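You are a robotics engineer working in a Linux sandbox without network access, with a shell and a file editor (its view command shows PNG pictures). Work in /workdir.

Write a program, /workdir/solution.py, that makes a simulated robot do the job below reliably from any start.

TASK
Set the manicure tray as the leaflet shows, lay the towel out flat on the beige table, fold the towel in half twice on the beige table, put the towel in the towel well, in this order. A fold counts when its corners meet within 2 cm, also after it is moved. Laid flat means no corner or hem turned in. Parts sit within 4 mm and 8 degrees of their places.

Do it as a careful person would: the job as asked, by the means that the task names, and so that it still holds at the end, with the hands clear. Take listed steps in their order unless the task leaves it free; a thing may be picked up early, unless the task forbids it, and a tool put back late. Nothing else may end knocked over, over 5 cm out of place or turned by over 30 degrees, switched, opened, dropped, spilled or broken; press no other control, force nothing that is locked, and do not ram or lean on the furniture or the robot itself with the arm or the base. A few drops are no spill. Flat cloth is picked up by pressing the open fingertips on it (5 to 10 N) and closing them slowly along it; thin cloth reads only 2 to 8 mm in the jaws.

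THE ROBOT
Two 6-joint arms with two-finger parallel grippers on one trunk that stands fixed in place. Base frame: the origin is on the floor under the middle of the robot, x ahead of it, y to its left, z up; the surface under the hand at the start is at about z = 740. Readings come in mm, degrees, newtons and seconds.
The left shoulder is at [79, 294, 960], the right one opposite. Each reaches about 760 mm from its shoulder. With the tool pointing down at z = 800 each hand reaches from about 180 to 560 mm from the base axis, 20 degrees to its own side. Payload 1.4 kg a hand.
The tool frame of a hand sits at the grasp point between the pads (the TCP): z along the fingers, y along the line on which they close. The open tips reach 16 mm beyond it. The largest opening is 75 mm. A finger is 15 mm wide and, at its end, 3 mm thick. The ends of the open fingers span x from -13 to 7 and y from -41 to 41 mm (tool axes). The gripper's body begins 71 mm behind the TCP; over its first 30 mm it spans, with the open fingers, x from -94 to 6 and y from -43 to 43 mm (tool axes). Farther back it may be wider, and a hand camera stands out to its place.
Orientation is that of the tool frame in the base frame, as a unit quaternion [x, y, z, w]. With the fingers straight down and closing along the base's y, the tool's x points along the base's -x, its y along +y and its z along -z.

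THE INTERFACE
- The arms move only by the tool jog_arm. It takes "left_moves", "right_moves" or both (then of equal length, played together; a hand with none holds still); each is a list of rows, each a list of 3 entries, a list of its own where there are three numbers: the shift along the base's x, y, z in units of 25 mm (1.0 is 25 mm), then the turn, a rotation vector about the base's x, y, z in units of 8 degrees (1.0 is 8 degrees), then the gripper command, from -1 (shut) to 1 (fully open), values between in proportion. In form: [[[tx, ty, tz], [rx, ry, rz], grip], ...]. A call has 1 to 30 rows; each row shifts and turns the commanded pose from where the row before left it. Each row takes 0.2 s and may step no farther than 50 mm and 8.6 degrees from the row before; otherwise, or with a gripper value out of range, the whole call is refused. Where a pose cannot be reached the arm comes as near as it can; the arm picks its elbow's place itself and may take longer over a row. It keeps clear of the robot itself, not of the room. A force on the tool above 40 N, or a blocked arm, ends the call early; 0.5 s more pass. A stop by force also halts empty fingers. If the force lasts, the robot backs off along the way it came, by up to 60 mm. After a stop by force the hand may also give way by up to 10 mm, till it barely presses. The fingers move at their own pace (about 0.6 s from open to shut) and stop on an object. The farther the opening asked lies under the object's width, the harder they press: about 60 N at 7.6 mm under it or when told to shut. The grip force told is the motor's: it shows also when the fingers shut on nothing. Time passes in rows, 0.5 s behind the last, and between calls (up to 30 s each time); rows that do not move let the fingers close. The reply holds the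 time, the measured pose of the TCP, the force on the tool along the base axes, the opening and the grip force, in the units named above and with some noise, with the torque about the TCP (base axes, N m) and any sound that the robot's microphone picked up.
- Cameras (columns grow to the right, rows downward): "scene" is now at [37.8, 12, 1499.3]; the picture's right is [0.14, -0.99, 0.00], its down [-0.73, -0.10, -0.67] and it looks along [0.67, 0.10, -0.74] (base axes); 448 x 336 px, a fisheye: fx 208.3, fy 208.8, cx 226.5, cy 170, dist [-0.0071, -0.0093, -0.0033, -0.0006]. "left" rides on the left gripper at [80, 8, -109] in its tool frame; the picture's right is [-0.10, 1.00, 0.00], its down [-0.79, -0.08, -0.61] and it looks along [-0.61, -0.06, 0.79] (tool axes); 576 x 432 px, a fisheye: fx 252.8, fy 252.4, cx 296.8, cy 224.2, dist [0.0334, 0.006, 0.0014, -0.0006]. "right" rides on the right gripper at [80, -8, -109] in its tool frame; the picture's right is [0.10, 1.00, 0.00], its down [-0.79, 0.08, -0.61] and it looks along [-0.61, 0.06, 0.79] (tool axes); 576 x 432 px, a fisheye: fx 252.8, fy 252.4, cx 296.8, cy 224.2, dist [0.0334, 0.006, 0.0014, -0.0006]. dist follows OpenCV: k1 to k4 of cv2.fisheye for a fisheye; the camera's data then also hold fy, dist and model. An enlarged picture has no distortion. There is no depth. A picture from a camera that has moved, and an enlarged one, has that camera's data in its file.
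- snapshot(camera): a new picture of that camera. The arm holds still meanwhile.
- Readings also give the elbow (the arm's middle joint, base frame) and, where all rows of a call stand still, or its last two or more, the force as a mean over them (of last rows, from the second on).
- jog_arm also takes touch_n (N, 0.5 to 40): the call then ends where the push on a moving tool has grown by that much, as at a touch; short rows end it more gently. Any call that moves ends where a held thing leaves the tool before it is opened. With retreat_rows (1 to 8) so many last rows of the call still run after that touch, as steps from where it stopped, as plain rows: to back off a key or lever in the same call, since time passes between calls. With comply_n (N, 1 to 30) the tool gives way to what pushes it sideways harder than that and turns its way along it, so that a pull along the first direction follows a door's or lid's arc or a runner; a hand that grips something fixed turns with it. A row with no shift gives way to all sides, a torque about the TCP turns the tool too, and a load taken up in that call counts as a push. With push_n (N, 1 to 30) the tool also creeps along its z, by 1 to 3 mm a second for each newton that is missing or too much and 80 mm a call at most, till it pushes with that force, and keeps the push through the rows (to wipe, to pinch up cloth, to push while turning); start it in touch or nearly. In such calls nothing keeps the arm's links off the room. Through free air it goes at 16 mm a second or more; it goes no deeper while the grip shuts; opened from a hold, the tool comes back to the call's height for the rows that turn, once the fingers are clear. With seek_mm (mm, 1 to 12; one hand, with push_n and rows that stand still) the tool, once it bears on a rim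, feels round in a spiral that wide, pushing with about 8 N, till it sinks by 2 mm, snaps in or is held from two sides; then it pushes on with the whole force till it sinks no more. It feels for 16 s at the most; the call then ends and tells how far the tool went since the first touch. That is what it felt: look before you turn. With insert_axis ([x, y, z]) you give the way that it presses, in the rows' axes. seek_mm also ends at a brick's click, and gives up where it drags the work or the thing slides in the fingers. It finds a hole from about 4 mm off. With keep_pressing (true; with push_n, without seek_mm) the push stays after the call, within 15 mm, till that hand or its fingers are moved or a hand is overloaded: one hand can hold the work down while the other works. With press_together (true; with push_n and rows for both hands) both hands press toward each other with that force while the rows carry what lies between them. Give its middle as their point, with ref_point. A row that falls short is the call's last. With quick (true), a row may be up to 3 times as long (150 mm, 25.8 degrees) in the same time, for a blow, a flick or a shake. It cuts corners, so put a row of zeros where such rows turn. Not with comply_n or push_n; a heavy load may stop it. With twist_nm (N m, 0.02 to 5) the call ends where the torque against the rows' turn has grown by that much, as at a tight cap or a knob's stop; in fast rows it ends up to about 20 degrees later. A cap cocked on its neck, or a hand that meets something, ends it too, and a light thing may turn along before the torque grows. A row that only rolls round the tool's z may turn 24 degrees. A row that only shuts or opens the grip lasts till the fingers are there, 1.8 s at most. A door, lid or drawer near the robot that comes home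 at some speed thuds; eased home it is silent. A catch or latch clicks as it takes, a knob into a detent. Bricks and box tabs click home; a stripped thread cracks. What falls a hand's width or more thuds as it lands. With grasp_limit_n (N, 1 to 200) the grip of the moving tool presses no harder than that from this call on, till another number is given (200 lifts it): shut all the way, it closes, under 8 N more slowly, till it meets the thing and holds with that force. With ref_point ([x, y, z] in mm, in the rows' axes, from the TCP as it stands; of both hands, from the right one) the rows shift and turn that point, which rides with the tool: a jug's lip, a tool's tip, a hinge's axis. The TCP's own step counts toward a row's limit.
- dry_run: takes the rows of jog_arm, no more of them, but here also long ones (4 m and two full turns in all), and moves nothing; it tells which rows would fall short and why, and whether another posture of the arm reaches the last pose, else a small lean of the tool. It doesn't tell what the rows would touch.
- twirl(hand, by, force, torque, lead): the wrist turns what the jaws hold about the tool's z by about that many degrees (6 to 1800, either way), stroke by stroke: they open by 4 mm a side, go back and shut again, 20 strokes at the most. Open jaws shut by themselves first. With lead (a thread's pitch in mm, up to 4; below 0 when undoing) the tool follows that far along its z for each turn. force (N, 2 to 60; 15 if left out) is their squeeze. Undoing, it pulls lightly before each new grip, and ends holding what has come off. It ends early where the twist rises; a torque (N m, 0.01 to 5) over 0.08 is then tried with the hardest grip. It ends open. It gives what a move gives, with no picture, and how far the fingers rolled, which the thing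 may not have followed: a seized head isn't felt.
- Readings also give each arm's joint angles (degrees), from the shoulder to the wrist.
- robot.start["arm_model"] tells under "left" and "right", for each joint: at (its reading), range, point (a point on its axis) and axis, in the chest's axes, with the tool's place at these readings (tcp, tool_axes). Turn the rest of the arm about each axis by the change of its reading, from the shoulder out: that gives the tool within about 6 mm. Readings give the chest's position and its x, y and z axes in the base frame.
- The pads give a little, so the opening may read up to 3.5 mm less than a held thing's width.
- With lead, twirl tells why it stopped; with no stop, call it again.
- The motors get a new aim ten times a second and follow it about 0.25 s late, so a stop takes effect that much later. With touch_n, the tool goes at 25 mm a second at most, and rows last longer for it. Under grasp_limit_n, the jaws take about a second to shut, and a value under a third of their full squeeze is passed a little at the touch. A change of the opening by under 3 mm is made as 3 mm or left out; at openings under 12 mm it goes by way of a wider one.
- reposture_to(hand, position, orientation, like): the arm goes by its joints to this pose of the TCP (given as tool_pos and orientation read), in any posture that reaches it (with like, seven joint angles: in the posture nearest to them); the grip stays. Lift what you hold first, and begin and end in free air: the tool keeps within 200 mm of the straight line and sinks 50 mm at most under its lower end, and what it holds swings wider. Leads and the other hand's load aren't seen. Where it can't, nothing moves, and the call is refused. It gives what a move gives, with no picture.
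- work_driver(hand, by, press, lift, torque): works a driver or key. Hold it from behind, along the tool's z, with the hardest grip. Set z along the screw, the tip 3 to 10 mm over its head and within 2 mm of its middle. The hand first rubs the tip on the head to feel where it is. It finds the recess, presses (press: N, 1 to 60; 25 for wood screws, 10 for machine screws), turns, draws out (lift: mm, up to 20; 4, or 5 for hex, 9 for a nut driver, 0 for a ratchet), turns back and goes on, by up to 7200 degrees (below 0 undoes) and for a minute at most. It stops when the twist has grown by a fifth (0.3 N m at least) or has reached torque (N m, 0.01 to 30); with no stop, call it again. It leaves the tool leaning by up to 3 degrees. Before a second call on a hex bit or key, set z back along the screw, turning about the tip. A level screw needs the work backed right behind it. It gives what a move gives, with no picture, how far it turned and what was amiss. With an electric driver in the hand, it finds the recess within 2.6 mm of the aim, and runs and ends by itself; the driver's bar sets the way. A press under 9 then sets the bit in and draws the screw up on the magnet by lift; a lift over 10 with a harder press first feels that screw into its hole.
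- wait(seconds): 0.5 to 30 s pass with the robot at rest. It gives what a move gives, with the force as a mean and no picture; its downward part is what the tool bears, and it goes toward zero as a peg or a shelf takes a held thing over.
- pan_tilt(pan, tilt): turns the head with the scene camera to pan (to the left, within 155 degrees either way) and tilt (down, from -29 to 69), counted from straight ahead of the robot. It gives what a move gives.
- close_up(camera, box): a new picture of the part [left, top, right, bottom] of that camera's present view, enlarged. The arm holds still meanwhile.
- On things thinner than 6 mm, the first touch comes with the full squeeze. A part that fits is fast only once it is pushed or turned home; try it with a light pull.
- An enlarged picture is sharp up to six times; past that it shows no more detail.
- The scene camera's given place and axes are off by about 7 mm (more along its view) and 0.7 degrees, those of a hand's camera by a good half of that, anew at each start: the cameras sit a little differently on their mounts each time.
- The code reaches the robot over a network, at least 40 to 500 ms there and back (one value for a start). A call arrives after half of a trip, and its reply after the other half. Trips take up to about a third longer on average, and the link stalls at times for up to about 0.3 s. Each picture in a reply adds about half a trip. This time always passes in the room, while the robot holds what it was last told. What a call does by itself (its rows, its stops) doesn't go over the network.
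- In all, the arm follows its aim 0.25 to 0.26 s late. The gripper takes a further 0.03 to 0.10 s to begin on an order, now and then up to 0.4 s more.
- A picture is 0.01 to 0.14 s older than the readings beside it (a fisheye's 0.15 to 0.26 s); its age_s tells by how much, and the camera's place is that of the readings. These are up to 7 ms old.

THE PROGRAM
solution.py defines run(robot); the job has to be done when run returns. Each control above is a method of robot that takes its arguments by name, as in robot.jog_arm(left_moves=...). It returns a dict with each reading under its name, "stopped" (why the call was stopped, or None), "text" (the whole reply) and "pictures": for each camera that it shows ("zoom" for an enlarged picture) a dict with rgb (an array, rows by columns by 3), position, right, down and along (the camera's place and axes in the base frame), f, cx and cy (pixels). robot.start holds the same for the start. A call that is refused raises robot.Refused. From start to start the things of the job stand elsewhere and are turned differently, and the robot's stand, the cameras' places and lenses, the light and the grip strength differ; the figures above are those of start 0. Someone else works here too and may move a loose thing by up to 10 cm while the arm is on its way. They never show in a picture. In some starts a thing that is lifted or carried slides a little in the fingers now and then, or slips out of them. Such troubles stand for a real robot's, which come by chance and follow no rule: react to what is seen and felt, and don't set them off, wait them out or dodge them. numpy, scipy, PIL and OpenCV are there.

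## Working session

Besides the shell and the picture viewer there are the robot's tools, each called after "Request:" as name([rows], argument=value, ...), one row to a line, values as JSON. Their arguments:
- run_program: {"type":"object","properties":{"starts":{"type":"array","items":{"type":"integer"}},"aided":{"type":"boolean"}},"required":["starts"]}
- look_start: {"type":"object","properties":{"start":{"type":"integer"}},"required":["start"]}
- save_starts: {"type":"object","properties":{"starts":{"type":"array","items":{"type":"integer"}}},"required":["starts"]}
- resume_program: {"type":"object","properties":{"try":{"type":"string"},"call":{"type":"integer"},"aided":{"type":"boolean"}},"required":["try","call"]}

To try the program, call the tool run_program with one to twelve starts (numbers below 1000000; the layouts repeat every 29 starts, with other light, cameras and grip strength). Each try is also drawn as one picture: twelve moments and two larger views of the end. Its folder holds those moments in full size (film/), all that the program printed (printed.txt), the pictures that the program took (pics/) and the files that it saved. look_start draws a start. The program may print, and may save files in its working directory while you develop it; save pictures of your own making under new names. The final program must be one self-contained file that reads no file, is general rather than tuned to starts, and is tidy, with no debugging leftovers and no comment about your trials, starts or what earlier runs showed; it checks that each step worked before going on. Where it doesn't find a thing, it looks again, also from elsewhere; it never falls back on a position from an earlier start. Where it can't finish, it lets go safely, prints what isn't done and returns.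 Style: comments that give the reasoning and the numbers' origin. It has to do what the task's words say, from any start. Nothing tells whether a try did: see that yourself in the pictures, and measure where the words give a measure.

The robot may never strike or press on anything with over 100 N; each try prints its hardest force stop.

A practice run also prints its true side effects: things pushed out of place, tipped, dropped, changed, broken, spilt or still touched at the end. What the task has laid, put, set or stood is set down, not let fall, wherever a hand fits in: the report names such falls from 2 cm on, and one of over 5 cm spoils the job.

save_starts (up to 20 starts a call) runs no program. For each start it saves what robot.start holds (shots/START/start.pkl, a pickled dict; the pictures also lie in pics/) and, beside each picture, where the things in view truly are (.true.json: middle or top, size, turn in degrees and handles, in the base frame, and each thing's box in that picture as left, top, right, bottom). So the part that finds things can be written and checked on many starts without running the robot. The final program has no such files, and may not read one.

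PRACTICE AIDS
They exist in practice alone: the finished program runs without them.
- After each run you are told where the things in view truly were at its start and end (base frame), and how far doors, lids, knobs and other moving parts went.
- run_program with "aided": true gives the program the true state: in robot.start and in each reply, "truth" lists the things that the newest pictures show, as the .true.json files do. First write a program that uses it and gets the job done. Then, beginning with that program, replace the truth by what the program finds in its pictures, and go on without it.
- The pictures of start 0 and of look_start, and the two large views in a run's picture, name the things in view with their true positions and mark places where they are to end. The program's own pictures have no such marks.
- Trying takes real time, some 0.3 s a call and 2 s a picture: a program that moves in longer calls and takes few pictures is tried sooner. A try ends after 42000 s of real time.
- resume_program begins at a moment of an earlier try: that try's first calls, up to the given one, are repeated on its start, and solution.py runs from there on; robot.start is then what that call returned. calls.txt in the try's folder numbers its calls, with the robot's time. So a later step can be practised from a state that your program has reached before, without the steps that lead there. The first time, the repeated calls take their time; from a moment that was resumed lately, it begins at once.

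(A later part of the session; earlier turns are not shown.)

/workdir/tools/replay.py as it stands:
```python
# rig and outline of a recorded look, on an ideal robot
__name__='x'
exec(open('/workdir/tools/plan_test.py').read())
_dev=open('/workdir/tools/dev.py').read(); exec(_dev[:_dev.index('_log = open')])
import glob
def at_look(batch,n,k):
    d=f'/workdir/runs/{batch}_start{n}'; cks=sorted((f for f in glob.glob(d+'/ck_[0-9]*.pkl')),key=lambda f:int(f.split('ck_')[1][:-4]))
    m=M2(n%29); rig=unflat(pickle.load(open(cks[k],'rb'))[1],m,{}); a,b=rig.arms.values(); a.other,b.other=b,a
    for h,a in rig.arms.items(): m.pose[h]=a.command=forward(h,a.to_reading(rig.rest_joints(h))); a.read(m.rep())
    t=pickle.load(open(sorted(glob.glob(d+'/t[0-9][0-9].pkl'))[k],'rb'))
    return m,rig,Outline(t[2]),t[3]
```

```bash
cd /workdir && cat lib35.py lib36.py exp37.py exp36r.py | cut -c1-260; cat tools/piles.py; cat tools/build.py
```

```text
RAISE=[0.0]
_pose=Pinch.pose
def _pose2(s,w):
    p,R=_pose(s,w); return p+s.__dict__.setdefault('up',RAISE[0])*UP,R
Pinch.pose=_pose2
def side_cam(T,xy):
    a=T.right; best=None
    for d in (230,270,320):
        for z in (800,840,880,920):
            for off in (0,-25,25,-45):
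                h=a.heading(xy)+off; p=at(xy-d*rz(h)[:2,0],z); q=a.inverse(p,tool_R(h,75))
                if a.margin(q)>3 and T.rig.room.gaps(a,[q],10.,ORDER)[0]>15: return T.rig.room.travel(a,q,10.,skip=ORDER)
def sidepic(T,xy,tag,z=790):
    a=T.right; v=a.look(); s=125
    im=a.look_closely(v,at(xy,z)+np.array([[s,0,0],[-s,0,0],[0,s,0],[0,-s,0]]),0).rgb
    im=cv2.resize(im[::-1,::-1] if v.R[2,1]>0 else im,(440,440*im.shape[0]//im.shape[1]),interpolation=cv2.INTER_AREA); cv2.putText(im,tag,(3,14),0,.5,(255,255,255),1)
    _n[0]+=1; cv2.imwrite('s%02d.png'%_n[0],im[...,::-1])
def state(robot,T,o,order=None):
    c=corners(robot,T.rig); mid,sz,turn=cv2.minAreaRect(o.points.astype(np.float32)); u=rz(turn)[:2,0]; v=left_of(u)
    if sz[0]<sz[1]: u,v=v,u
    r=np.array(mid)-c[:,:2].mean(0); A=np.c_[u*np.sign(r@u),-v*np.sign(r@v)]
    order=np.argsort(c[:,2]) if order is None else order
    return order,(c[order[1:]]-c[order[0]])[:,:2]@A,spatial.distance.pdist(c[:,:2]).max(),np.array(mid),A.T,np.sort(sz)[::-1]
def grab(T,xy,way,opening,layers,up,limit=200,force=None):
    H=T.hands; a=T.left; RAISE[0]=up
    try: p=H.pinches(a,xy,way,opening,layers,10)[0]
    finally: RAISE[0]=0.
    T.rig.room.travel(a,a.inverse(*p.hover()),p.opening); H.held[a]=p
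    P,R=p.pose(p.opening); a.through([(P+22*UP,R)],step=12.); a.settle(P+22*UP,R,mm=1.5,tries=2)
    way=a.commands(a.solve(line([a.pose(),(P,R)],4.0))); push=a.pressing([0,0,-(force or 8)])
    widths=list(np.arange(p.opening-4,4,-4.0))+[0.0]*3
    closing=a.commands(a.solve([p.pose(mm) for mm in widths]),a.inverse(P,R))
    drive({a:(way+[way[-1]+push*k for k in (.5,1,1)]+[q+push for q in closing],[grip_for(mm) for mm in [p.opening]*(3+len(way))+widths])},grasp_limit_n=limit)
    return p
def unpinch(T,xy,way,up,force,opening=75.):
    H=T.hands; a=T.left; p=H.held[a]; R=p.turned(way); P=at(xy,TABLE_Z+up)-R@[p.edge,0,TIP]
    down=a.commands(a.solve(line([a.pose(),(P,R)],6.0))); push=a.pressing([0,0,-force]); ws=list(np.arange(a.opening+2,opening,4.))+[opening]*3
    drive({a:(down+[down[-1]+push*k for k in [.5,1]+[1]*len(ws)],[a.grip]*(len(down)+2)+[grip_for(w) for w in ws])},grasp_limit_n=200)
    z=a.pose()[0][2]-TIP-TABLE_Z; H.held.pop(a); a.through([(P+15*UP,R),(P+60*UP,R)],step=10.); return z
def mid(T,S,pic,axis=0,off=(0,0),up=14.,force=4.,limit=200,press=8.,turn=0,trail=(0,0),hang=100):
    _,_,_,m,A,(L,W)=S; H=T.hands; a=T.left; xy=m+np.array(off)@A; way=A[axis]
    grab(T,xy,way,75.,0,11.,limit,press); w=a.opening; pic('pinched %.1f'%w)
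    goal=T.spot+np.array(off)@A
    t=np.array(trail)@A
    H.carry({a:[at(xy+8*t,TABLE_Z+50),at(xy+.5*hang*t,TABLE_Z+hang+15),at(goal+1.3*hang*t,TABLE_Z+hang+50)]},14,{a:way},2); pic('lifted %.1f'%a.opening,850)
    H.carry({a:[at(goal+1.05*hang*t,TABLE_Z+hang+5),at(goal+.5*hang*t,TABLE_Z+.55*hang+10),at(goal+8*t,TABLE_Z+26)]},12,{a:way},2); pic('down')
    z=unpinch(T,goal,way,up,force); return 'w %.1f z %.0f'%(w,z)
def hem(T,S,pic,D=58.,side=0.,limit=200,drop=36.,turn=0):
    _,_,_,m,A,(L,W)=S; H=T.hands; a=T.left; ah=A[0]; hold=L/2-D; hang=L-D; xy=m-hold*ah+side*A[1]
    grab(T,xy,ah,D+15,4.7,0.,limit); w=a.opening; pic('pinched %.1f'%w); g=T.spot-hold*ah+side*A[1]
    H.carry({a:[at(xy+10*ah,TABLE_Z+50),at(xy+.6*hang*ah,TABLE_Z+hang+15),at(g+200*ah,TABLE_Z+hang+50)]},14,{a:ah},2); pic('lifted',850)
    H.carry({a:[at(g+130*ah,TABLE_Z+125),at(g+55*ah,TABLE_Z+72),at(g,TABLE_Z+drop)]},12,{a:ah},2); pic('down')
    H.let_go({a:-ah}); return 'w %.1f'%w
def series(robot,T,variants,pics):
    o=T.look(); S=state(robot,T,o); T.spot=S[3]; print('START',S[1].round().astype(int).tolist(),'%.0f'%S[2],S[5].round())
    for name,f,k in variants:
        def pic(tag,z=790):
            if pics:
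                sidepic(T,T.hands.holding(T.left)[:2] if T.hands.held else T.spot,name+' '+tag,z); c=corners(robot,T.rig)[S[0]]
                print('   ',tag,np.c_[(c-c[0])[1:,:2]@S[4].T,(c-c[0])[1:,2]].round().astype(int).tolist())
        if pics: side_cam(T,S[3])
        try: note=f(T,S,pic,**k); pic('after')
        except Trouble as e: note='TROUBLE %s'%str(e)[:80]; T.put_down()
        T.last=name; o=T.look(); N=state(robot,T,o,S[0])
        print('VAR',name,'delta',(N[1]-S[1]).round().astype(int).tolist(),'gap %.0f -> %.0f'%(S[2],N[2]),N[5].round(),'top',robot.truth['towel']['top_z'],'miss',(N[3]-T.spot).round(),note,'t %d'%robot.t); S=N
        if S[2]>45: break
import copy
@contextlib.contextmanager
def low_tray(rig):
    s=rig.room.solids['tray']; h=s.half[2]; s.half[2]=8
    try: yield
    finally: s.half[2]=h
def press_run(a,p,widths,force,limit=200,first=None):
    P,R=p.pose(widths[0]); way=a.commands(a.solve(line([a.pose(),(P,R)],4.0))); push=a.pressing([0,0,-force])
    run=a.commands(a.solve([p.pose(mm) for mm in widths[1:]]),a.inverse(P,R))
    drive({a:(way+[way[-1]+push*k for k in (.5,1,1)]+[q+push for q in run],[a.grip]*(3+len(way))+[grip_for(mm) for mm in widths[1:]])},grasp_limit_n=limit)
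def move(T,S,pic,f0,goal,dirs,f1,pin=True,drop=0,off=30.,limit=200,force=4.,press=8.,side=0.):
    _,_,_,m,A,(L,W)=S; H=T.hands; a=T.left; rig=T.rig; u=A[0]; hand=np.sign(A[1]@left_of(u))
    s=off-37.5*pin; xy=m+s*u+side*A[1]; RAISE[0]=f0+(0 if pin else 11)
    try:
        with low_tray(rig):
            ends=[(goal,-d) for d in dirs]
            ways=sorted([p for e in ends for p in H.pinches(a,xy,-u,75.,4.7*pin,10,e,(),14.1*pin)[:3]],key=lambda p:p.cost)
    finally: RAISE[0]=0.
    if not ways: raise Trouble('no pinch')
    p=ways[0]; rig.room.travel(a,a.inverse(*p.hover()),75.); H.held[a]=p
    P,R=p.pose(75.); a.through([(P+22*UP,R)],step=12.); a.settle(P+22*UP,R,mm=1.5,tries=2)
    press_run(a,p,list(np.arange(75,4,-4.0))+[0.]*3,press,limit); w=a.opening; pic('pinched %.1f'%w)
    hang=110
    H.carry({a:[at(xy-8*u,TABLE_Z+f0+50),at(xy-55*u,TABLE_Z+f0+hang+15),at(xy-55*u,960)]},14,{a:-u},2); pic('lifted',900)
    for lead in sorted(dirs,key=lambda d: abs(wrap(p.closing(-d)-90-a.heading(goal)))):
        g=goal+s*lead+side*hand*left_of(lead); z=TABLE_Z+f1
        way=[at(g-143*lead,960),at(g-143*lead,z+hang+40),at(g-115*lead,z+hang+5),at(g-55*lead,z+70),at(g-(0 if drop else 6)*lead,z+(drop or 32))]
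        try: H.carry({a:way},12,{a:-lead},2,exact=True); break
        except NoWay: continue
    else:
        H.carry({a:[at(xy-100*u,TABLE_Z+f0+hang),at(xy,TABLE_Z+f0+36)]},12,{a:-u},2); H.let_go({a:u*pin},75.); raise Trouble('no way in')
    w2=a.opening; pic('down')
    if drop: H.let_go({a:lead*pin},75.)
    else:
        q=copy.copy(p); q.xy=g; q.R=p.turned(-lead); q.inward=q.R@p.R.T@p.inward; q.up=p.up-f0+f1
        press_run(a,q,list(np.arange(a.opening,75,4.))+[75.]*3,force); H.held.pop(a); P,R=a.pose(); a.through([(P+15*UP,R),(P+60*UP,R)],step=10.)
    return 'w %.1f %.1f pitch %d cost %.0f'%(w,w2,p.pitch,p.cost)
def shuttle(robot,F,variants,pics=False):
    T=F.towel; o=T.look(); S=state(robot,T,o); spot=S[3]; ahead=S[4][0]; print('START',S[1].round().astype(int).tolist(),'%.0f'%S[2],S[5].round())
    for name,f,k in variants:
        F.follow_tray(); inside=np.linalg.norm(S[3]-F.well)<70; lw=left_of(F.to_holes)
        where=(TRAY_FLOOR,spot,[ahead,-ahead],0.) if inside else (0.,F.well,[lw,-lw],TRAY_FLOOR)
        def pic(tag,z=790):
            if pics:
                T.rig.overview(); c=corners(robot,T.rig)[S[0]]; print('   ',tag,np.linalg.norm(c-c[0],axis=1)[1:].round())
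        try: note=f(T,S,pic,*where,**k)
        except Trouble as e:
            note='TROUBLE %s'%str(e)[:80]; T.put_down()
        T.last=name; o=T.look(TABLE_Z+where[3]+3); N=state(robot,T,o,S[0])
        print('VAR',name,'out' if inside else 'in','delta',(N[1]-S[1]).round().astype(int).tolist(),'gap %.0f -> %.0f'%(S[2],N[2]),N[5].round(),'top',robot.truth['towel']['top_z'],'miss',((N[3]-where[1])@N[4].T).round(),note,'t %d'%robot.t); S=N
        if S[2]>45: break
_choose3=Folding.choose
def _choose4(F,*a):
    r=_choose3(F,*a); F.towel.last=r[0].__name__
    if F.folds==2: raise KeyError
    return r
Folding.choose=_choose4
def run(robot):
    robot=Counted(robot); rig=load_cal(robot); tell_stops(rig); S=fake_set(rig,robot)
    V=[('H0',hem,dict()),('H20',hem,dict(side=20)),('H38',hem,dict(side=38))]
    k=int(robot.start['left_tool_pos'][0]*10)%3; V=(V*3)[k:k+4]
    try:
        S.make_room(); F=Folding(S); T=F.towel; F.follow_tray(); spy(robot,T,False); F.is_true=lambda o: True; look=T.look; capped(T,9)
        try: F.finish()
        except KeyError:
            T.look=lambda z=CLOTH_Z-1: look(z); series(robot,T,V,False)
            o=T.look(); S=state(robot,T,o); F.put_in_well(o); T.last='put_in_well'; N=state(robot,T,T.look(TABLE_Z+9),S[0])
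            print('VAR W delta',(N[1]-S[1]).round().astype(int).tolist(),'gap %.0f -> %.0f'%(S[2],N[2]),N[5].round(),'miss',((N[3]-F.well)@N[4].T).round(),'t %d'%robot.t)
    except (Trouble,SystemError) as e: print('TROUBLE',e)
    except Exception:
        import traceback; print('EXC',traceback.format_exc()[-900:])
def run(robot):
    robot=Counted(robot); rig=restore(robot); tell_stops(rig); rig.overview(); S=fake_set(rig,robot); F=Folding(S); T=F.towel; F.follow_tray(); spy(robot,T,False)
    try: shuttle(robot,F,[('Pp',move,dict(pin=True)),('Sp',move,dict(pin=False))],True)
    except Exception:
        import traceback; print('EXC',traceback.format_exc()[-900:])
# all recorded piles: (dir, index, tag, rgb, low, points, corners)
import glob,pickle,re,numpy as np
def piles(batches):
    out=[]
    for d in sorted(sum((glob.glob('/workdir/runs/%s_*'%b) for b in batches),[])):
        try: tags=[l.split()[0] for l in open(d+'/log.txt') if re.match(r'\S+ call \d+ t \d+ \[\[',l)]
        except OSError: continue
        fs=sorted(glob.glob(d+'/t[0-9][0-9].pkl'))
        if len(fs)!=len(tags): continue
        for f,t in zip(fs,tags):
            if t in ('second_fold','put_in_well','H0','H20','H38'): out.append((d.split('/')[-1],f[-6:-4],t)+pickle.load(open(f,'rb')))
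    return out
import sys,glob,zlib,base64
# build.py experiment.py [checkpoint.pkl]
s=''.join(open(f).read() for f in sorted(glob.glob('/workdir/src/[a-y]_*.py')))+open('/workdir/tools/dev.py').read()
s+='\nSTATE=%r\n'%(base64.b64encode(zlib.compress(open(sys.argv[2],'rb').read())) if len(sys.argv)>2 else None)
s+=open(sys.argv[1]).read()
compile(s,'solution.py','exec')
open('/workdir/solution.py','w').write(s)
import symtable,builtins
top=symtable.symtable(s,'s','exec'); names={x.get_name() for x in top.get_symbols() if x.is_assigned() or x.is_imported() or x.is_namespace()}|set(dir(builtins))
def walk(t):
    for x in t.get_symbols():
        if x.is_global() and x.is_referenced() and x.get_name() not in names: print('UNDEFINED',x.get_name(),'in',t.get_name())
    for c in t.get_children(): walk(c)
walk(top)
```

```bash
cd /workdir && cat src/f_room.py | sed -n 1,215p
```

```text
def hand_shape():
    """Spheres (x, y, z, radius; tool axes) over the shut gripper, and how each moves as it opens.

    A finger is a wedge: its back edge slants to x = -94 and it thickens from 3 to 33 mm."""
    spheres = []
    for z, back in ((16, -9), (8, -14), (-1, -21), (-10, -30), (-19, -40), (-28, -52), (-37, -70), (-46, -94), (-57, -94)):
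        for x in np.linspace(back, 6, int((6 - back) / 13) + 2):
            spheres += [(x, side * y, z, 0, side) for y in (0, 3 + 0.4 * (16 - z)) for side in (-0.5, 0.5)]
    spheres = [(x, 2 * y, z, r, side) for x, y, z, r, side in spheres]
    spheres += [(x, y, -73, 14, 0) for x in (-82, -56, -30, -6) for y in (-33, -11, 11, 33)]       # rail
    spheres += [(-44, 0, z, 31, 0) for z in (-100, -130, -160)] + [(-82, 0, -100, 18, 0)]          # motors
    spheres += [(x, 0, -124, 12, 0) for x in (10, 35, 60)] + [(88, y, -120, 17, 0) for y in (-8, 8)]  # camera
    return np.array(spheres, float)


HAND_SHAPE = hand_shape()
LOW_THINGS = ("board", "file holder", "pusher holder", "tray")


def arm_shapes(arm, joints, opening):
    """Spheres over the hand, what it carries and the links, for each set of joint angles.

    The centres come twice: where they truly are, and where the robot reads them to be."""
    own = np.vstack([HAND_SHAPE[:, :3] + HAND_SHAPE[:, 4:] * [0, opening, 0], arm.load[:, :3]])
    both = np.array([joints, np.subtract(joints, arm.fix[:6])])
    p, R, (shoulder, elbow, joint, wrist, outward) = forward(arm.hand, both, links=True)
    links = [wrist + 35 * outward, wrist + 62 * outward, joint, joint + 45 * outward, (shoulder + 2 * elbow) / 3]
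    links += [elbow + t * (joint - elbow) for t in (0.0, 0.2, 0.4, 0.6, 0.8)]
    centres = np.concatenate([own @ np.swapaxes(R, -1, -2) + p[..., None, :], np.stack(links, -2)], -2)
    centres[0] = centres[0] @ arm.foot[0].T + arm.foot[1]
    return centres, np.r_[HAND_SHAPE[:, 3], arm.load[:, 3], 36, 36, 44, 36, 44, 52, 48, 44, 42, 42]


def gaps_to(solids, centres, radii):
    gaps, middles = np.full(len(centres), 999.0), centres[:, :len(HAND_SHAPE)].mean(1)
    for solid in solids:
        # The whole hand lies within 170 mm of its middle; farther things can only meet the links.
        near = solid.distance(middles) < 230
        gaps = np.minimum(gaps, (solid.distance(centres[:, -10:]) - radii[-10:]).min(1))
        if near.any():
            gaps[near] = np.minimum(gaps[near], (solid.distance(centres[near]) - radii).min(1))
    return gaps


def gaps_between(shapes, other):
    """Gaps from many postures of one arm to one of the other, less 10 mm for their sway.

    The robot's self-check keeps a hand some 20 to 30 mm farther off the other arm's links."""
    def coarse(centres, radii):
        # Every fifth of the fingers' points will do for this.
        some = (radii > 0) | (np.arange(len(radii)) % 5 == 0)
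        return centres[..., some, :], (radii + np.r_[np.zeros(len(radii) - 10), [16] * 5, [26] * 5])[some]

    (own, radii), (far, far_radii) = coarse(*shapes), coarse(*other)
    apart = [(spatial.distance.cdist(a.reshape(-1, 3), b) - far_radii).min(1) for a, b in zip(own, far)]
    return (np.min(apart, 0).reshape(-1, len(radii)) - radii).min(1) - 10


def nearness(gaps):
    """Cost of coming near things; under 6 mm it outweighs all else."""
    return 0.04 * np.clip(25 - gaps, 0, None) ** 2 + 1000 * (gaps < 6)


def strain(arm, joints):
    """Cost of coming near the joints' limits."""
    return 0.15 * np.clip(10 - arm.margin(np.asarray(joints)), 0, None) ** 2


class Solid:
    """A box, or a cylinder about its own z, that the arms keep clear of."""

    def __init__(self, centre, R, half, cylinder=False):
        self.centre, self.R, self.half, self.cylinder = np.array(centre, float), R, np.array(half, float), cylinder

    def distance(self, points):
        d = np.abs((points - self.centre) @ self.R)
        if self.cylinder:
            d = np.stack([np.hypot(d[..., 0], d[..., 1]) - self.half[0], d[..., 2] - self.half[2]], -1)
        else:
            d = d - self.half
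        return np.linalg.norm(np.maximum(d, 0), axis=-1) + np.minimum(d.max(-1), 0)


def upright_box(low, high):
    return Solid((np.array(low) + high) / 2, np.eye(3), (np.array(high) - low) / 2)


class Room:
    """What stands around the arms, and ways between it."""

    def __init__(self, arms):
        self.arms = arms
        self.solids = {}
        self.caution = 0.0
        # The robot's own beam, mast and arm feet, as far as its self-check keeps an arm off them.
        self.body = [upright_box([-100, -440, 745], [163, 440, 856]), Solid([10, 0, 1200], np.eye(3), [63, 63, 400], True)]
        self.body += [Solid([60, 300 * side, 920], np.eye(3), [60, 60, 75], True) for side in SIDE.values()]

    @contextlib.contextmanager
    def careful(self, mm):
        """Meanwhile every gap counts as so much less; for ways that the self-check has refused."""
        self.caution = mm
        try:
            yield
        finally:
            self.caution = 0.0

    def floor(self, points, margin):
        """Height of the table, or of the low things on it, under these points; edges count margin mm wider."""
        height = np.full(points.shape[:-1], TABLE_Z)
        for name in LOW_THINGS:
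            if name in self.solids:
                solid = self.solids[name]
                own = (points[..., :2] - solid.centre[:2]) @ solid.R[:2, :2]
                height[(np.abs(own) < solid.half[:2] + margin).all(-1)] = solid.centre[2] + solid.half[2]
                if name == "tray":
                    height[(np.abs(own - WELL_CENTRE) < WELL_HALF - margin).all(-1)] = TABLE_Z + TRAY_FLOOR
        return height

    def other_arm(self, arm):
        centres, radii = arm_shapes(arm.other, [arm.other.joints()], arm.other.opening)
        return centres[:, 0], radii

    def gaps(self, arm, joints, opening, skip=()):
        """For each set of joint angles the least distance to anything, the other arm included."""
        gaps, shapes = self.gaps_to_things(arm, joints, opening, skip)
        return np.minimum(gaps, gaps_between(shapes, self.other_arm(arm)) - self.caution)

    def gaps_to_things(self, arm, joints, opening, skip=()):
        (centres, read), radii = shapes = arm_shapes(arm, joints, opening)
        # The fingertips have to work near the table, so there the gap counts from their
        # own level: it is only asked that the rest of the hand stays higher up.
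        slack = np.zeros(len(radii))
        slack[:len(HAND_SHAPE)] = np.clip(HAND_SHAPE[:, 2] + 40, 0, 56) * 0.5
        slack[len(HAND_SHAPE):len(HAND_SHAPE) + len(arm.load)] = 30
        # The self-check goes by the joints' readings, not by their true angles.
        return np.min([(centres[..., 2] - radii + slack).min(1) - TABLE_Z,
                       gaps_to([solid for name, solid in self.solids.items() if name not in skip], centres, radii) - self.caution / 3,
                       gaps_to(self.body, centres, radii) + 12, gaps_to(self.body, read, radii) - 4 - self.caution], 0), shapes

    def route(self, arm, goal, opening, start=None, skip=(), keep=25.0):
        """Corners in joint space of a short way to goal that keeps so many mm off things.

        The shortest way through a set of likely and random postures is tried leg by leg."""
        start = arm.joints() if start is None else start
        ends = self.gaps(arm, [start, goal], opening, skip)
        ends_p = arm.forward([start, goal])[0]

        def clear(joints):
            away = np.linalg.norm(arm.forward(joints)[0][:, None] - ends_p, axis=2)
            need = np.minimum(keep, (np.minimum(ends, 12.0) - 3.0 + 0.1 * away).min(1))
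            return self.gaps(arm, joints, opening, skip) >= need

        def raised(q, mm):
            p, R = arm.forward(q)
            for lean in (0, 15, 30):
                heading = rz(arm.heading(p))
                up = arm.inverse(p + mm * UP, heading @ ry(-lean) @ heading.T @ R)
                if arm.margin(up) > 2:
                    return up
            return q

        if clear(arm.curve([goal], 25.0, start)).all():
            return [goal]
        rng = np.random.default_rng(0)
        vias = [raised(q, mm) for q in (start, (start + goal) / 2, goal) for mm in (40, 90, 160)]
        vias += [np.array([q[0], -10, -5, -20, 0, q[5]]) for q in (start, goal)]
        vias += [start + (goal - start) * rng.uniform() + rng.normal(0, 0.3 + k / 70, 6) * [20, 20, 20, 25, 20, 40]
                 - [0, 12, 0, 0, 0, 0] for k in range(90)]
        vias += [arm.inverse(p + rng.normal(0, 50, 3) + 50 * UP, R) for p, R in map(arm.forward, (start, goal)) for _ in range(25)]
        vias = np.array(vias)[arm.margin(np.array(vias)) > 2]
        nodes = np.vstack([start, goal, vias[clear(vias)]])
        cost = spatial.distance.squareform(spatial.distance.pdist(nodes * [1, 1, 1, 0.6, 0.6, 0.3]) + 8.0)
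        tried = set()
        for _ in range(60):
            before = csgraph.dijkstra(cost, indices=1, return_predecessors=True)[1]
            if before[0] < 0:
                break
            way = [0]
            while way[-1] != 1:
                way.append(before[way[-1]])
            for a, b in zip(way[:-1], way[1:]):
                if (a, b) not in tried and not clear(arm.curve([nodes[b]], 25.0, nodes[a])).all():
                    cost[a, b] = cost[b, a] = 0.0
                    break
                tried.add((a, b))
            else:
                return list(nodes[way[1:]])
        if keep < 25:
            raise NoWay("no clear way for the %s arm" % arm.hand)
        first, last = (self.way_out(arm, q, opening, skip) for q in (start, goal))
        return first[1:] + self.route(arm, last[-1], opening, first[-1], skip, 12.0) + last[-2::-1]

    def way_out(self, arm, q, opening, skip):
        """Small steps out of a tight place, each to where the arm is freest."""
        rng, way, gap = np.random.default_rng(0), [q], self.gaps(arm, [q], opening, skip)[0]
        for _ in range(14):
            tries = np.array([t for t in way[-1] + rng.normal(0, 1, (60, 6)) * [1.2, 1.5, 2, 3, 3, 4] if arm.margin(t) > 0] or way[-1:])
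            gaps = self.gaps(arm, tries, opening, skip)
            if gap > 50 or gaps.max() <= gap:
                break
            way, gap = way + [tries[gaps.argmax()]], gaps.max()
        return way

    def travel(self, arm, goal, opening=None, step=35.0, skip=(), then=()):
        """Goes to goal on a way that the self-check passes, as it must the joint angles that then follow."""
        for caution in (0.0, 12.0, 30.0):
            with self.careful(caution):
                corners = self.route(arm, goal, max(arm.opening, opening or 0.0), skip=skip)
            if allowed({arm: arm.curve(corners, step) + list(then)}):
                return arm.swing(corners, opening, step)
        raise NoWay("the %s arm would meet the robot itself" % arm.hand)
```

```bash
cd /workdir && ls runs/071_start235/film; wc -l runs/071_start235/calls.txt; ls runs/071_start235/pics/*.png | wc -l; head -3 runs/071_start235/calls.txt | cut -c1-200; cat tools/refind.py | cut -c1-220; ls runs/071_start235/pics/*zoom.png | sed 's/.*\///' | tr '\n' ' '
```

```text
00_0s.png
01_87s.png
02_307s.png
03_475s.png
04_578s.png
05_724s.png
06_864s.png
07_963s.png
08_1045s.png
09_1082s.png
10_1186s.png
11_1247s.png
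818 runs/071_start235/calls.txt
283
1 1.4 s pan_tilt
2 1.6 s dry_run
3 5.6 s jog_arm
# sights of a recorded run from its pictures
exec(open('/workdir/tools/replay.py').read())
import json
from PIL import Image
def pic(d,name):
    p=json.load(open(f'{d}/pics/{name}.json')); p['rgb']=np.array(Image.open(f'{d}/pics/{name}.png').convert('RGB')); return p
def sights_of(batch,n,heads,hands):
    d=f'/workdir/runs/{batch}_start{n}'; m,rig,_,_=at_look(batch,n,0); F=Finder(rig); out=[]
    for h in heads: out.append(Sight(rig._head_view(pic(d,'%03d_zoom'%h)),rig.table,rig.room,2.5))
    arm=rig.arms['right']
    for h in hands:
        P=pic(d,'%03d_right'%h); v=View(P); R=v.R@arm.mount[1].T; p=v.p-R@arm.mount[0]
        arm.q=inverse('right',p,R); arm.trail,arm.sag=friction(arm.q); arm.lag=arm.sag; arm.opening=75.
        arm.look=lambda: arm._placed(P)
        out.append(F.hand_sight(arm,2.0))
    return rig,F,out
011_zoom.png 137_zoom.png 139_zoom.png 144_zoom.png 145_zoom.png 146_zoom.png 148_zoom.png 149_zoom.png 150_zoom.png 151_zoom.png 170_zoom.png 183_zoom.png 188_zoom.png 202_zoom.png 207_zoom.png 208_zoom.png 210_zoom.png 211_zoom.png 212_zoom.png 213_zoom.png 214_zoom.png 215_zoom.png 216_zoom.png 217_zoom.png 218_zoom.png 219_zoom.png 220_zoom.png 225_zoom.png 239_zoom.png 244_zoom.png 256_zoom.png 260_zoom.png 266_zoom.png 267_zoom.png 269_zoom.png 270_zoom.png 271_zoom.png 272_zoom.png 273_zoom.png 274_zoom.png 275_zoom.png 276_zoom.png 277_zoom.png 278_zoom.png 283_zoom.png 288_zoom.png 302_zoom.png 308_zoom.png 325_zoom.png 339_zoom.png 343_zoom.png 349_zoom.png 350_zoom.png 352_zoom.png 353_zoom.png 354_zoom.png 355_zoom.png 356_zoom.png 357_zoom.png 358_zoom.png 359_zoom.png 360_zoom.png 365_zoom.png 380_zoom.png 385_zoom.png 407_zoom.png 409_zoom.png 410_zoom.png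 415_zoom.png 428_zoom.png 432_zoom.png 437_zoom.png 438_zoom.png 440_zoom.png 441_zoom.png 442_zoom.png 443_zoom.png 444_zoom.png 445_zoom.png 446_zoom.png 447_zoom.png 452_zoom.png 466_zoom.png 472_zoom.png 481_zoom.png 487_zoom.png 488_zoom.png 490_zoom.png 491_zoom.png 492_zoom.png 493_zoom.png 494_zoom.png 495_zoom.png 496_zoom.png 501_zoom.png 514_zoom.png 521_zoom.png 532_zoom.png 536_zoom.png 541_zoom.png 542_zoom.png 544_zoom.png 545_zoom.png 546_zoom.png 547_zoom.png 548_zoom.png 549_zoom.png 554_zoom.png 568_zoom.png 573_zoom.png 584_zoom.png 588_zoom.png 593_zoom.png 594_zoom.png 596_zoom.png 597_zoom.png 598_zoom.png 599_zoom.png 600_zoom.png 602_zoom.png 603_zoom.png 605_zoom.png 606_zoom.png 607_zoom.png 608_zoom.png 625_zoom.png 626_zoom.png 628_zoom.png 629_zoom.png 630_zoom.png 631_zoom.png 648_zoom.png 649_zoom.png 651_zoom.png 652_zoom.png 653_zoom.png 654_zoom.png 671_zoom.png 672_zoom.png 677_zoom.png 701_zoom.png 706_zoom.png 708_zoom.png 746_zoom.png 748_zoom.png 783_zoom.png 785_zoom.png 807_zoom.png 822_zoom.png 824_zoom.png 838_zoom.png 840_zoom.png 858_zoom.png 863_zoom.png 867_zoom.png 
```

View /workdir/runs/071_start235/film.png

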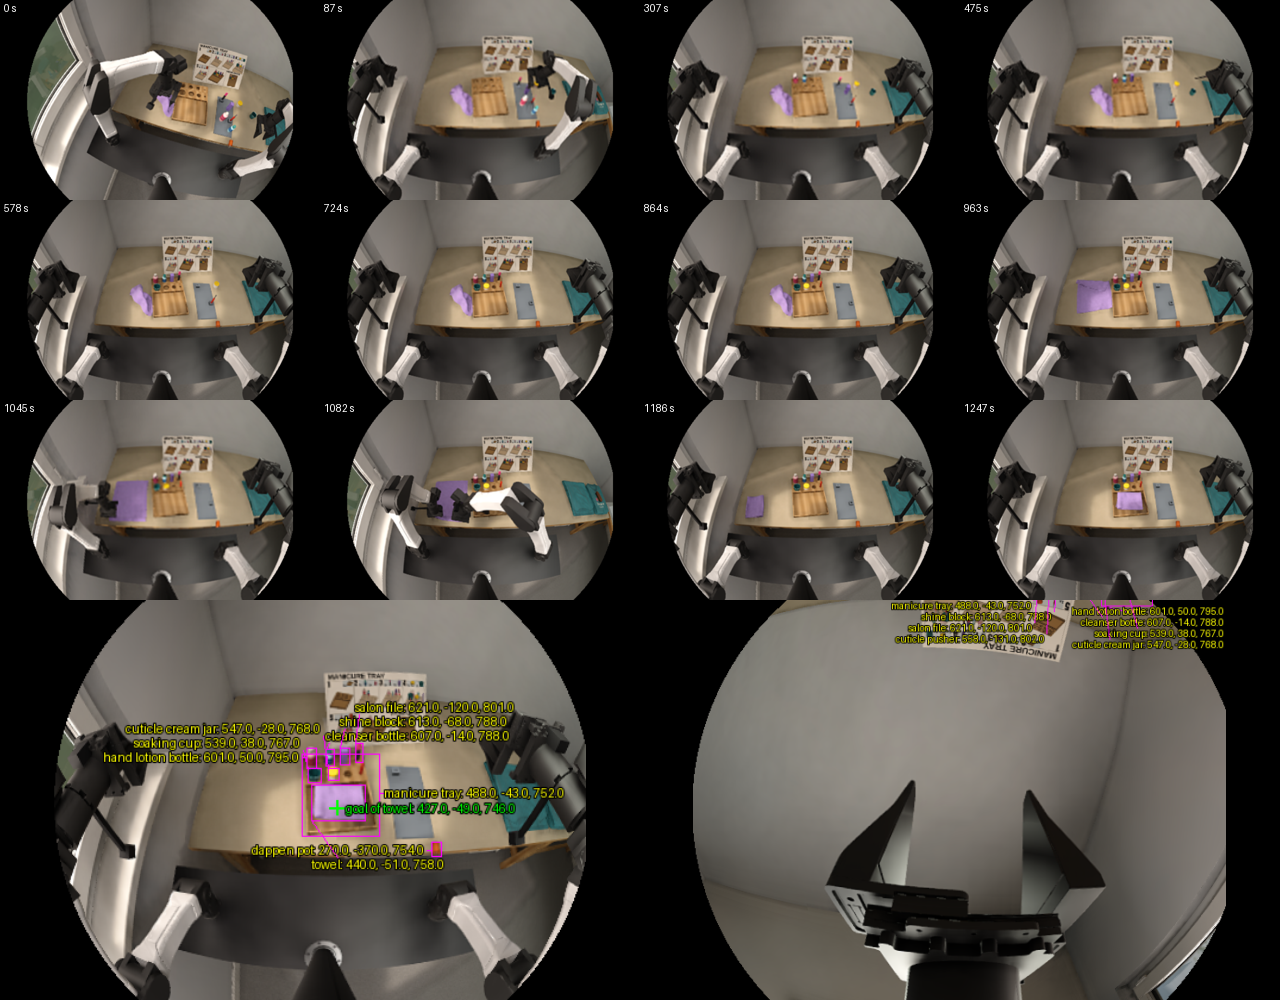

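```bash
cd /workdir && cat tools/replay.py | cut -c1-250; ls runs/071_start235/pics/*.png | sed 's/.*\///' | awk '$0>"540" && $0<"680"' | tr '\n' ' '; echo; grep -l . runs/*_start{3,32,61,90,119,148}/log.txt 2>/dev/null; grep -h -A3 '^pot' runs/*_start{3,32,61,90,119,148}/log.txt 2>/dev/null | cut -c1-150; cat src/a_geom.py | sed -n 50,131p
```

```text
# rig and outline of a recorded look, on an ideal robot
__name__='x'
exec(open('/workdir/tools/plan_test.py').read())
_dev=open('/workdir/tools/dev.py').read(); exec(_dev[:_dev.index('_log = open')])
import glob
def at_look(batch,n,k):
    d=f'/workdir/runs/{batch}_start{n}'; cks=sorted((f for f in glob.glob(d+'/ck_[0-9]*.pkl')),key=lambda f:int(f.split('ck_')[1][:-4]))
    m=M2(n%29); rig=unflat(pickle.load(open(cks[k],'rb'))[1],m,{}); a,b=rig.arms.values(); a.other,b.other=b,a
    for h,a in rig.arms.items(): m.pose[h]=a.command=forward(h,a.to_reading(rig.rest_joints(h))); a.read(m.rep())
    t=pickle.load(open(sorted(glob.glob(d+'/t[0-9][0-9].pkl'))[k],'rb'))
    return m,rig,Outline(t[2]),t[3]
540_scene.png 541_zoom.png 542_zoom.png 543_scene.png 544_zoom.png 545_zoom.png 546_zoom.png 547_zoom.png 548_zoom.png 549_zoom.png 553_right.png 554_zoom.png 564_right.png 567_right.png 568_zoom.png 572_right.png 573_zoom.png 583_right.png 584_zoom.png 587_right.png 588_zoom.png 592_scene.png 593_zoom.png 594_zoom.png 595_scene.png 596_zoom.png 597_zoom.png 598_zoom.png 599_zoom.png 600_zoom.png 601_scene.png 602_zoom.png 603_zoom.png 604_scene.png 605_zoom.png 606_zoom.png 607_zoom.png 608_zoom.png 612_right.png 616_right.png 620_right.png 624_scene.png 625_zoom.png 626_zoom.png 627_scene.png 628_zoom.png 629_zoom.png 630_zoom.png 631_zoom.png 635_right.png 639_right.png 643_right.png 647_scene.png 648_zoom.png 649_zoom.png 650_scene.png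 651_zoom.png 652_zoom.png 653_zoom.png 654_zoom.png 658_right.png 662_right.png 666_right.png 670_scene.png 671_zoom.png 672_zoom.png 676_right.png 677_zoom.png 
runs/047_start3/log.txt
runs/049_start3/log.txt
runs/050_start3/log.txt
runs/051_start3/log.txt
runs/052_start3/log.txt
runs/053_start3/log.txt
runs/054_start3/log.txt
runs/068_start3/log.txt
runs/076_start3/log.txt
runs/060_start119/log.txt
pot t 451 call 455 right cost 54 lean -105 width 31/49 STOP90
  look [-0.   0.5  1. ] tilt 91 q 0.61
  grip 29.9
  rise [ 1.3 -0.3 14.9]
--
pot t 508 call 506 right cost 76 lean -45 width 31/49 
  look [ 0.2 -2.5 -0.1] tilt 89 q 0.52
  grip 29.9
  rise [-3.3 -0.9 10.8]
--
pot t 482 call 462 right cost 53 lean -105 width 31/49 STOP90
  look [ 2.5 -3.1 -0. ] tilt 91 q 0.61
  grip 29.9
  lower  [0.  0.2 1.6]
--
pot t 538 call 506 right cost 86 lean -45 width 31/49 
  look [ 0.1 -1.5 -0.2] tilt 89 q 0.56
  grip 29.9
  lower P [-0.1 -0.1 -1.2]
--
pot t 1228 call 798 right cost 53 lean -105 width 31/49 STOP90
  look [1.3 1.2 0.1] tilt 91 q 0.62
  grip 30.0
  lower  [-0.5 -0.5  0.3]
--
pot t 1302 call 841 right cost 83 lean -45 width 31/49 
  look [ 1.1 -0.8  0.4] tilt 89 q 0.61
  grip 28.9
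  lower P [-0.1 -2.1 -3.6]
def about(axis, deg):
    """Rotation matrices about a base axis, for one angle or an array of them."""
    c, s = np.cos(np.radians(deg)), np.sin(np.radians(deg))
    R, i, j = np.zeros(np.shape(deg) + (3, 3)), (axis + 1) % 3, (axis + 2) % 3
    R[..., axis, axis], R[..., i, i], R[..., j, j], R[..., j, i], R[..., i, j] = 1.0, c, c, s, -s
    return R


def rx(deg):
    return about(0, deg)


def ry(deg):
    return about(1, deg)


def rz(deg):
    return about(2, deg)


def combinations(*values):
    """Every combination of the given values, as one array for each."""
    return [grid.ravel() for grid in np.meshgrid(*values, indexing="ij")]


def wrap(deg, period=360.0):
    return (deg + period / 2) % period - period / 2


def tool_R(yaw=0.0, pitch=0.0, roll=0.0):
    """Tool axes: fingers down, tipped outward by pitch and sideways by roll, then turned by yaw."""
    return rz(yaw) @ ry(np.negative(pitch)) @ rx(roll) @ DOWN_TOOL


# Link lengths and joint ranges are those of robot.start["arm_model"], moved to
# the posture in which the upper arm stands upright and the tool points down.
SIDE = {"left": 1.0, "right": -1.0}
UPPER_ARM = 264.0
FOREARM = np.array([245.0, 0.0, 60.0])
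WRIST_DROP = 74.0
TCP_FROM_WRIST = np.array([44.0, 0.0, 166.3])
JOINT_LOW = np.array([-148.0, -88.0, -88.0, -178.0, -88.0, -118.0])
JOINT_HIGH = np.array([148.0, 118.0, 85.0, -2.0, 88.0, 118.0])


def forward(hand, q, links=False):
    """The tool's place and axes at six angles about the base's own axes (or at many such sets)."""
    R = rz(q[..., 0])
    shoulder = np.array([60.0, 300.0 * SIDE[hand], 960.0]) + R[..., 0] * 20.0
    R = R @ ry(q[..., 1])
    elbow = shoulder + R[..., 2] * UPPER_ARM
    R = R @ ry(q[..., 2])
    pitch_joint = elbow + R @ FOREARM
    R = R @ ry(q[..., 3])
    wrist, outward = pitch_joint - R[..., 2] * WRIST_DROP, R[..., 0]
    R = R @ rx(q[..., 4]) @ rz(q[..., 5]) @ DOWN_TOOL
    p = wrist + R @ TCP_FROM_WRIST
    return (p, R, (shoulder, elbow, pitch_joint, wrist, outward)) if links else (p, R)


def inverse(hand, p, R):
    """Joint angles (elbow up) for tool poses. One out of reach gives a straight elbow."""
    w = p - R @ TCP_FROM_WRIST - np.array([60.0, 300.0 * SIDE[hand], 960.0])
    q1 = np.arctan2(w[..., 1], w[..., 0])
    M = rz(-np.degrees(q1)) @ R @ DOWN_TOOL
    q5 = np.arcsin(np.clip(-M[..., 1, 2], -1, 1))
    pitch = np.arctan2(M[..., 0, 2], M[..., 2, 2])
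    q6 = np.arctan2(M[..., 1, 0], M[..., 1, 1])
    r = np.hypot(w[..., 0], w[..., 1]) - 20.0 + WRIST_DROP * np.sin(pitch)
    z = w[..., 2] + WRIST_DROP * np.cos(pitch)
    fore = math.hypot(FOREARM[0], FOREARM[2])
    c = np.clip((r * r + z * z - UPPER_ARM ** 2 - fore ** 2) / (2 * UPPER_ARM * fore), -1, 1)
    bend = np.arccos(c)
    q2 = np.arctan2(r, z) - np.arctan2(fore * np.sin(bend), UPPER_ARM + fore * c)
    q3 = bend - math.atan2(FOREARM[0], FOREARM[2])
    return np.degrees(np.stack([q1, q2, q3, pitch - q2 - q3, q5, q6], -1))


def joint_margin(q):
    """Degrees to the nearest joint limit; a nearly straight elbow counts as one."""
    bend = q[..., 2] + math.degrees(math.atan2(FOREARM[0], FOREARM[2]))
    return np.minimum(np.minimum(q - JOINT_LOW, JOINT_HIGH - q).min(-1), (bend - 14.0) / 2)
```

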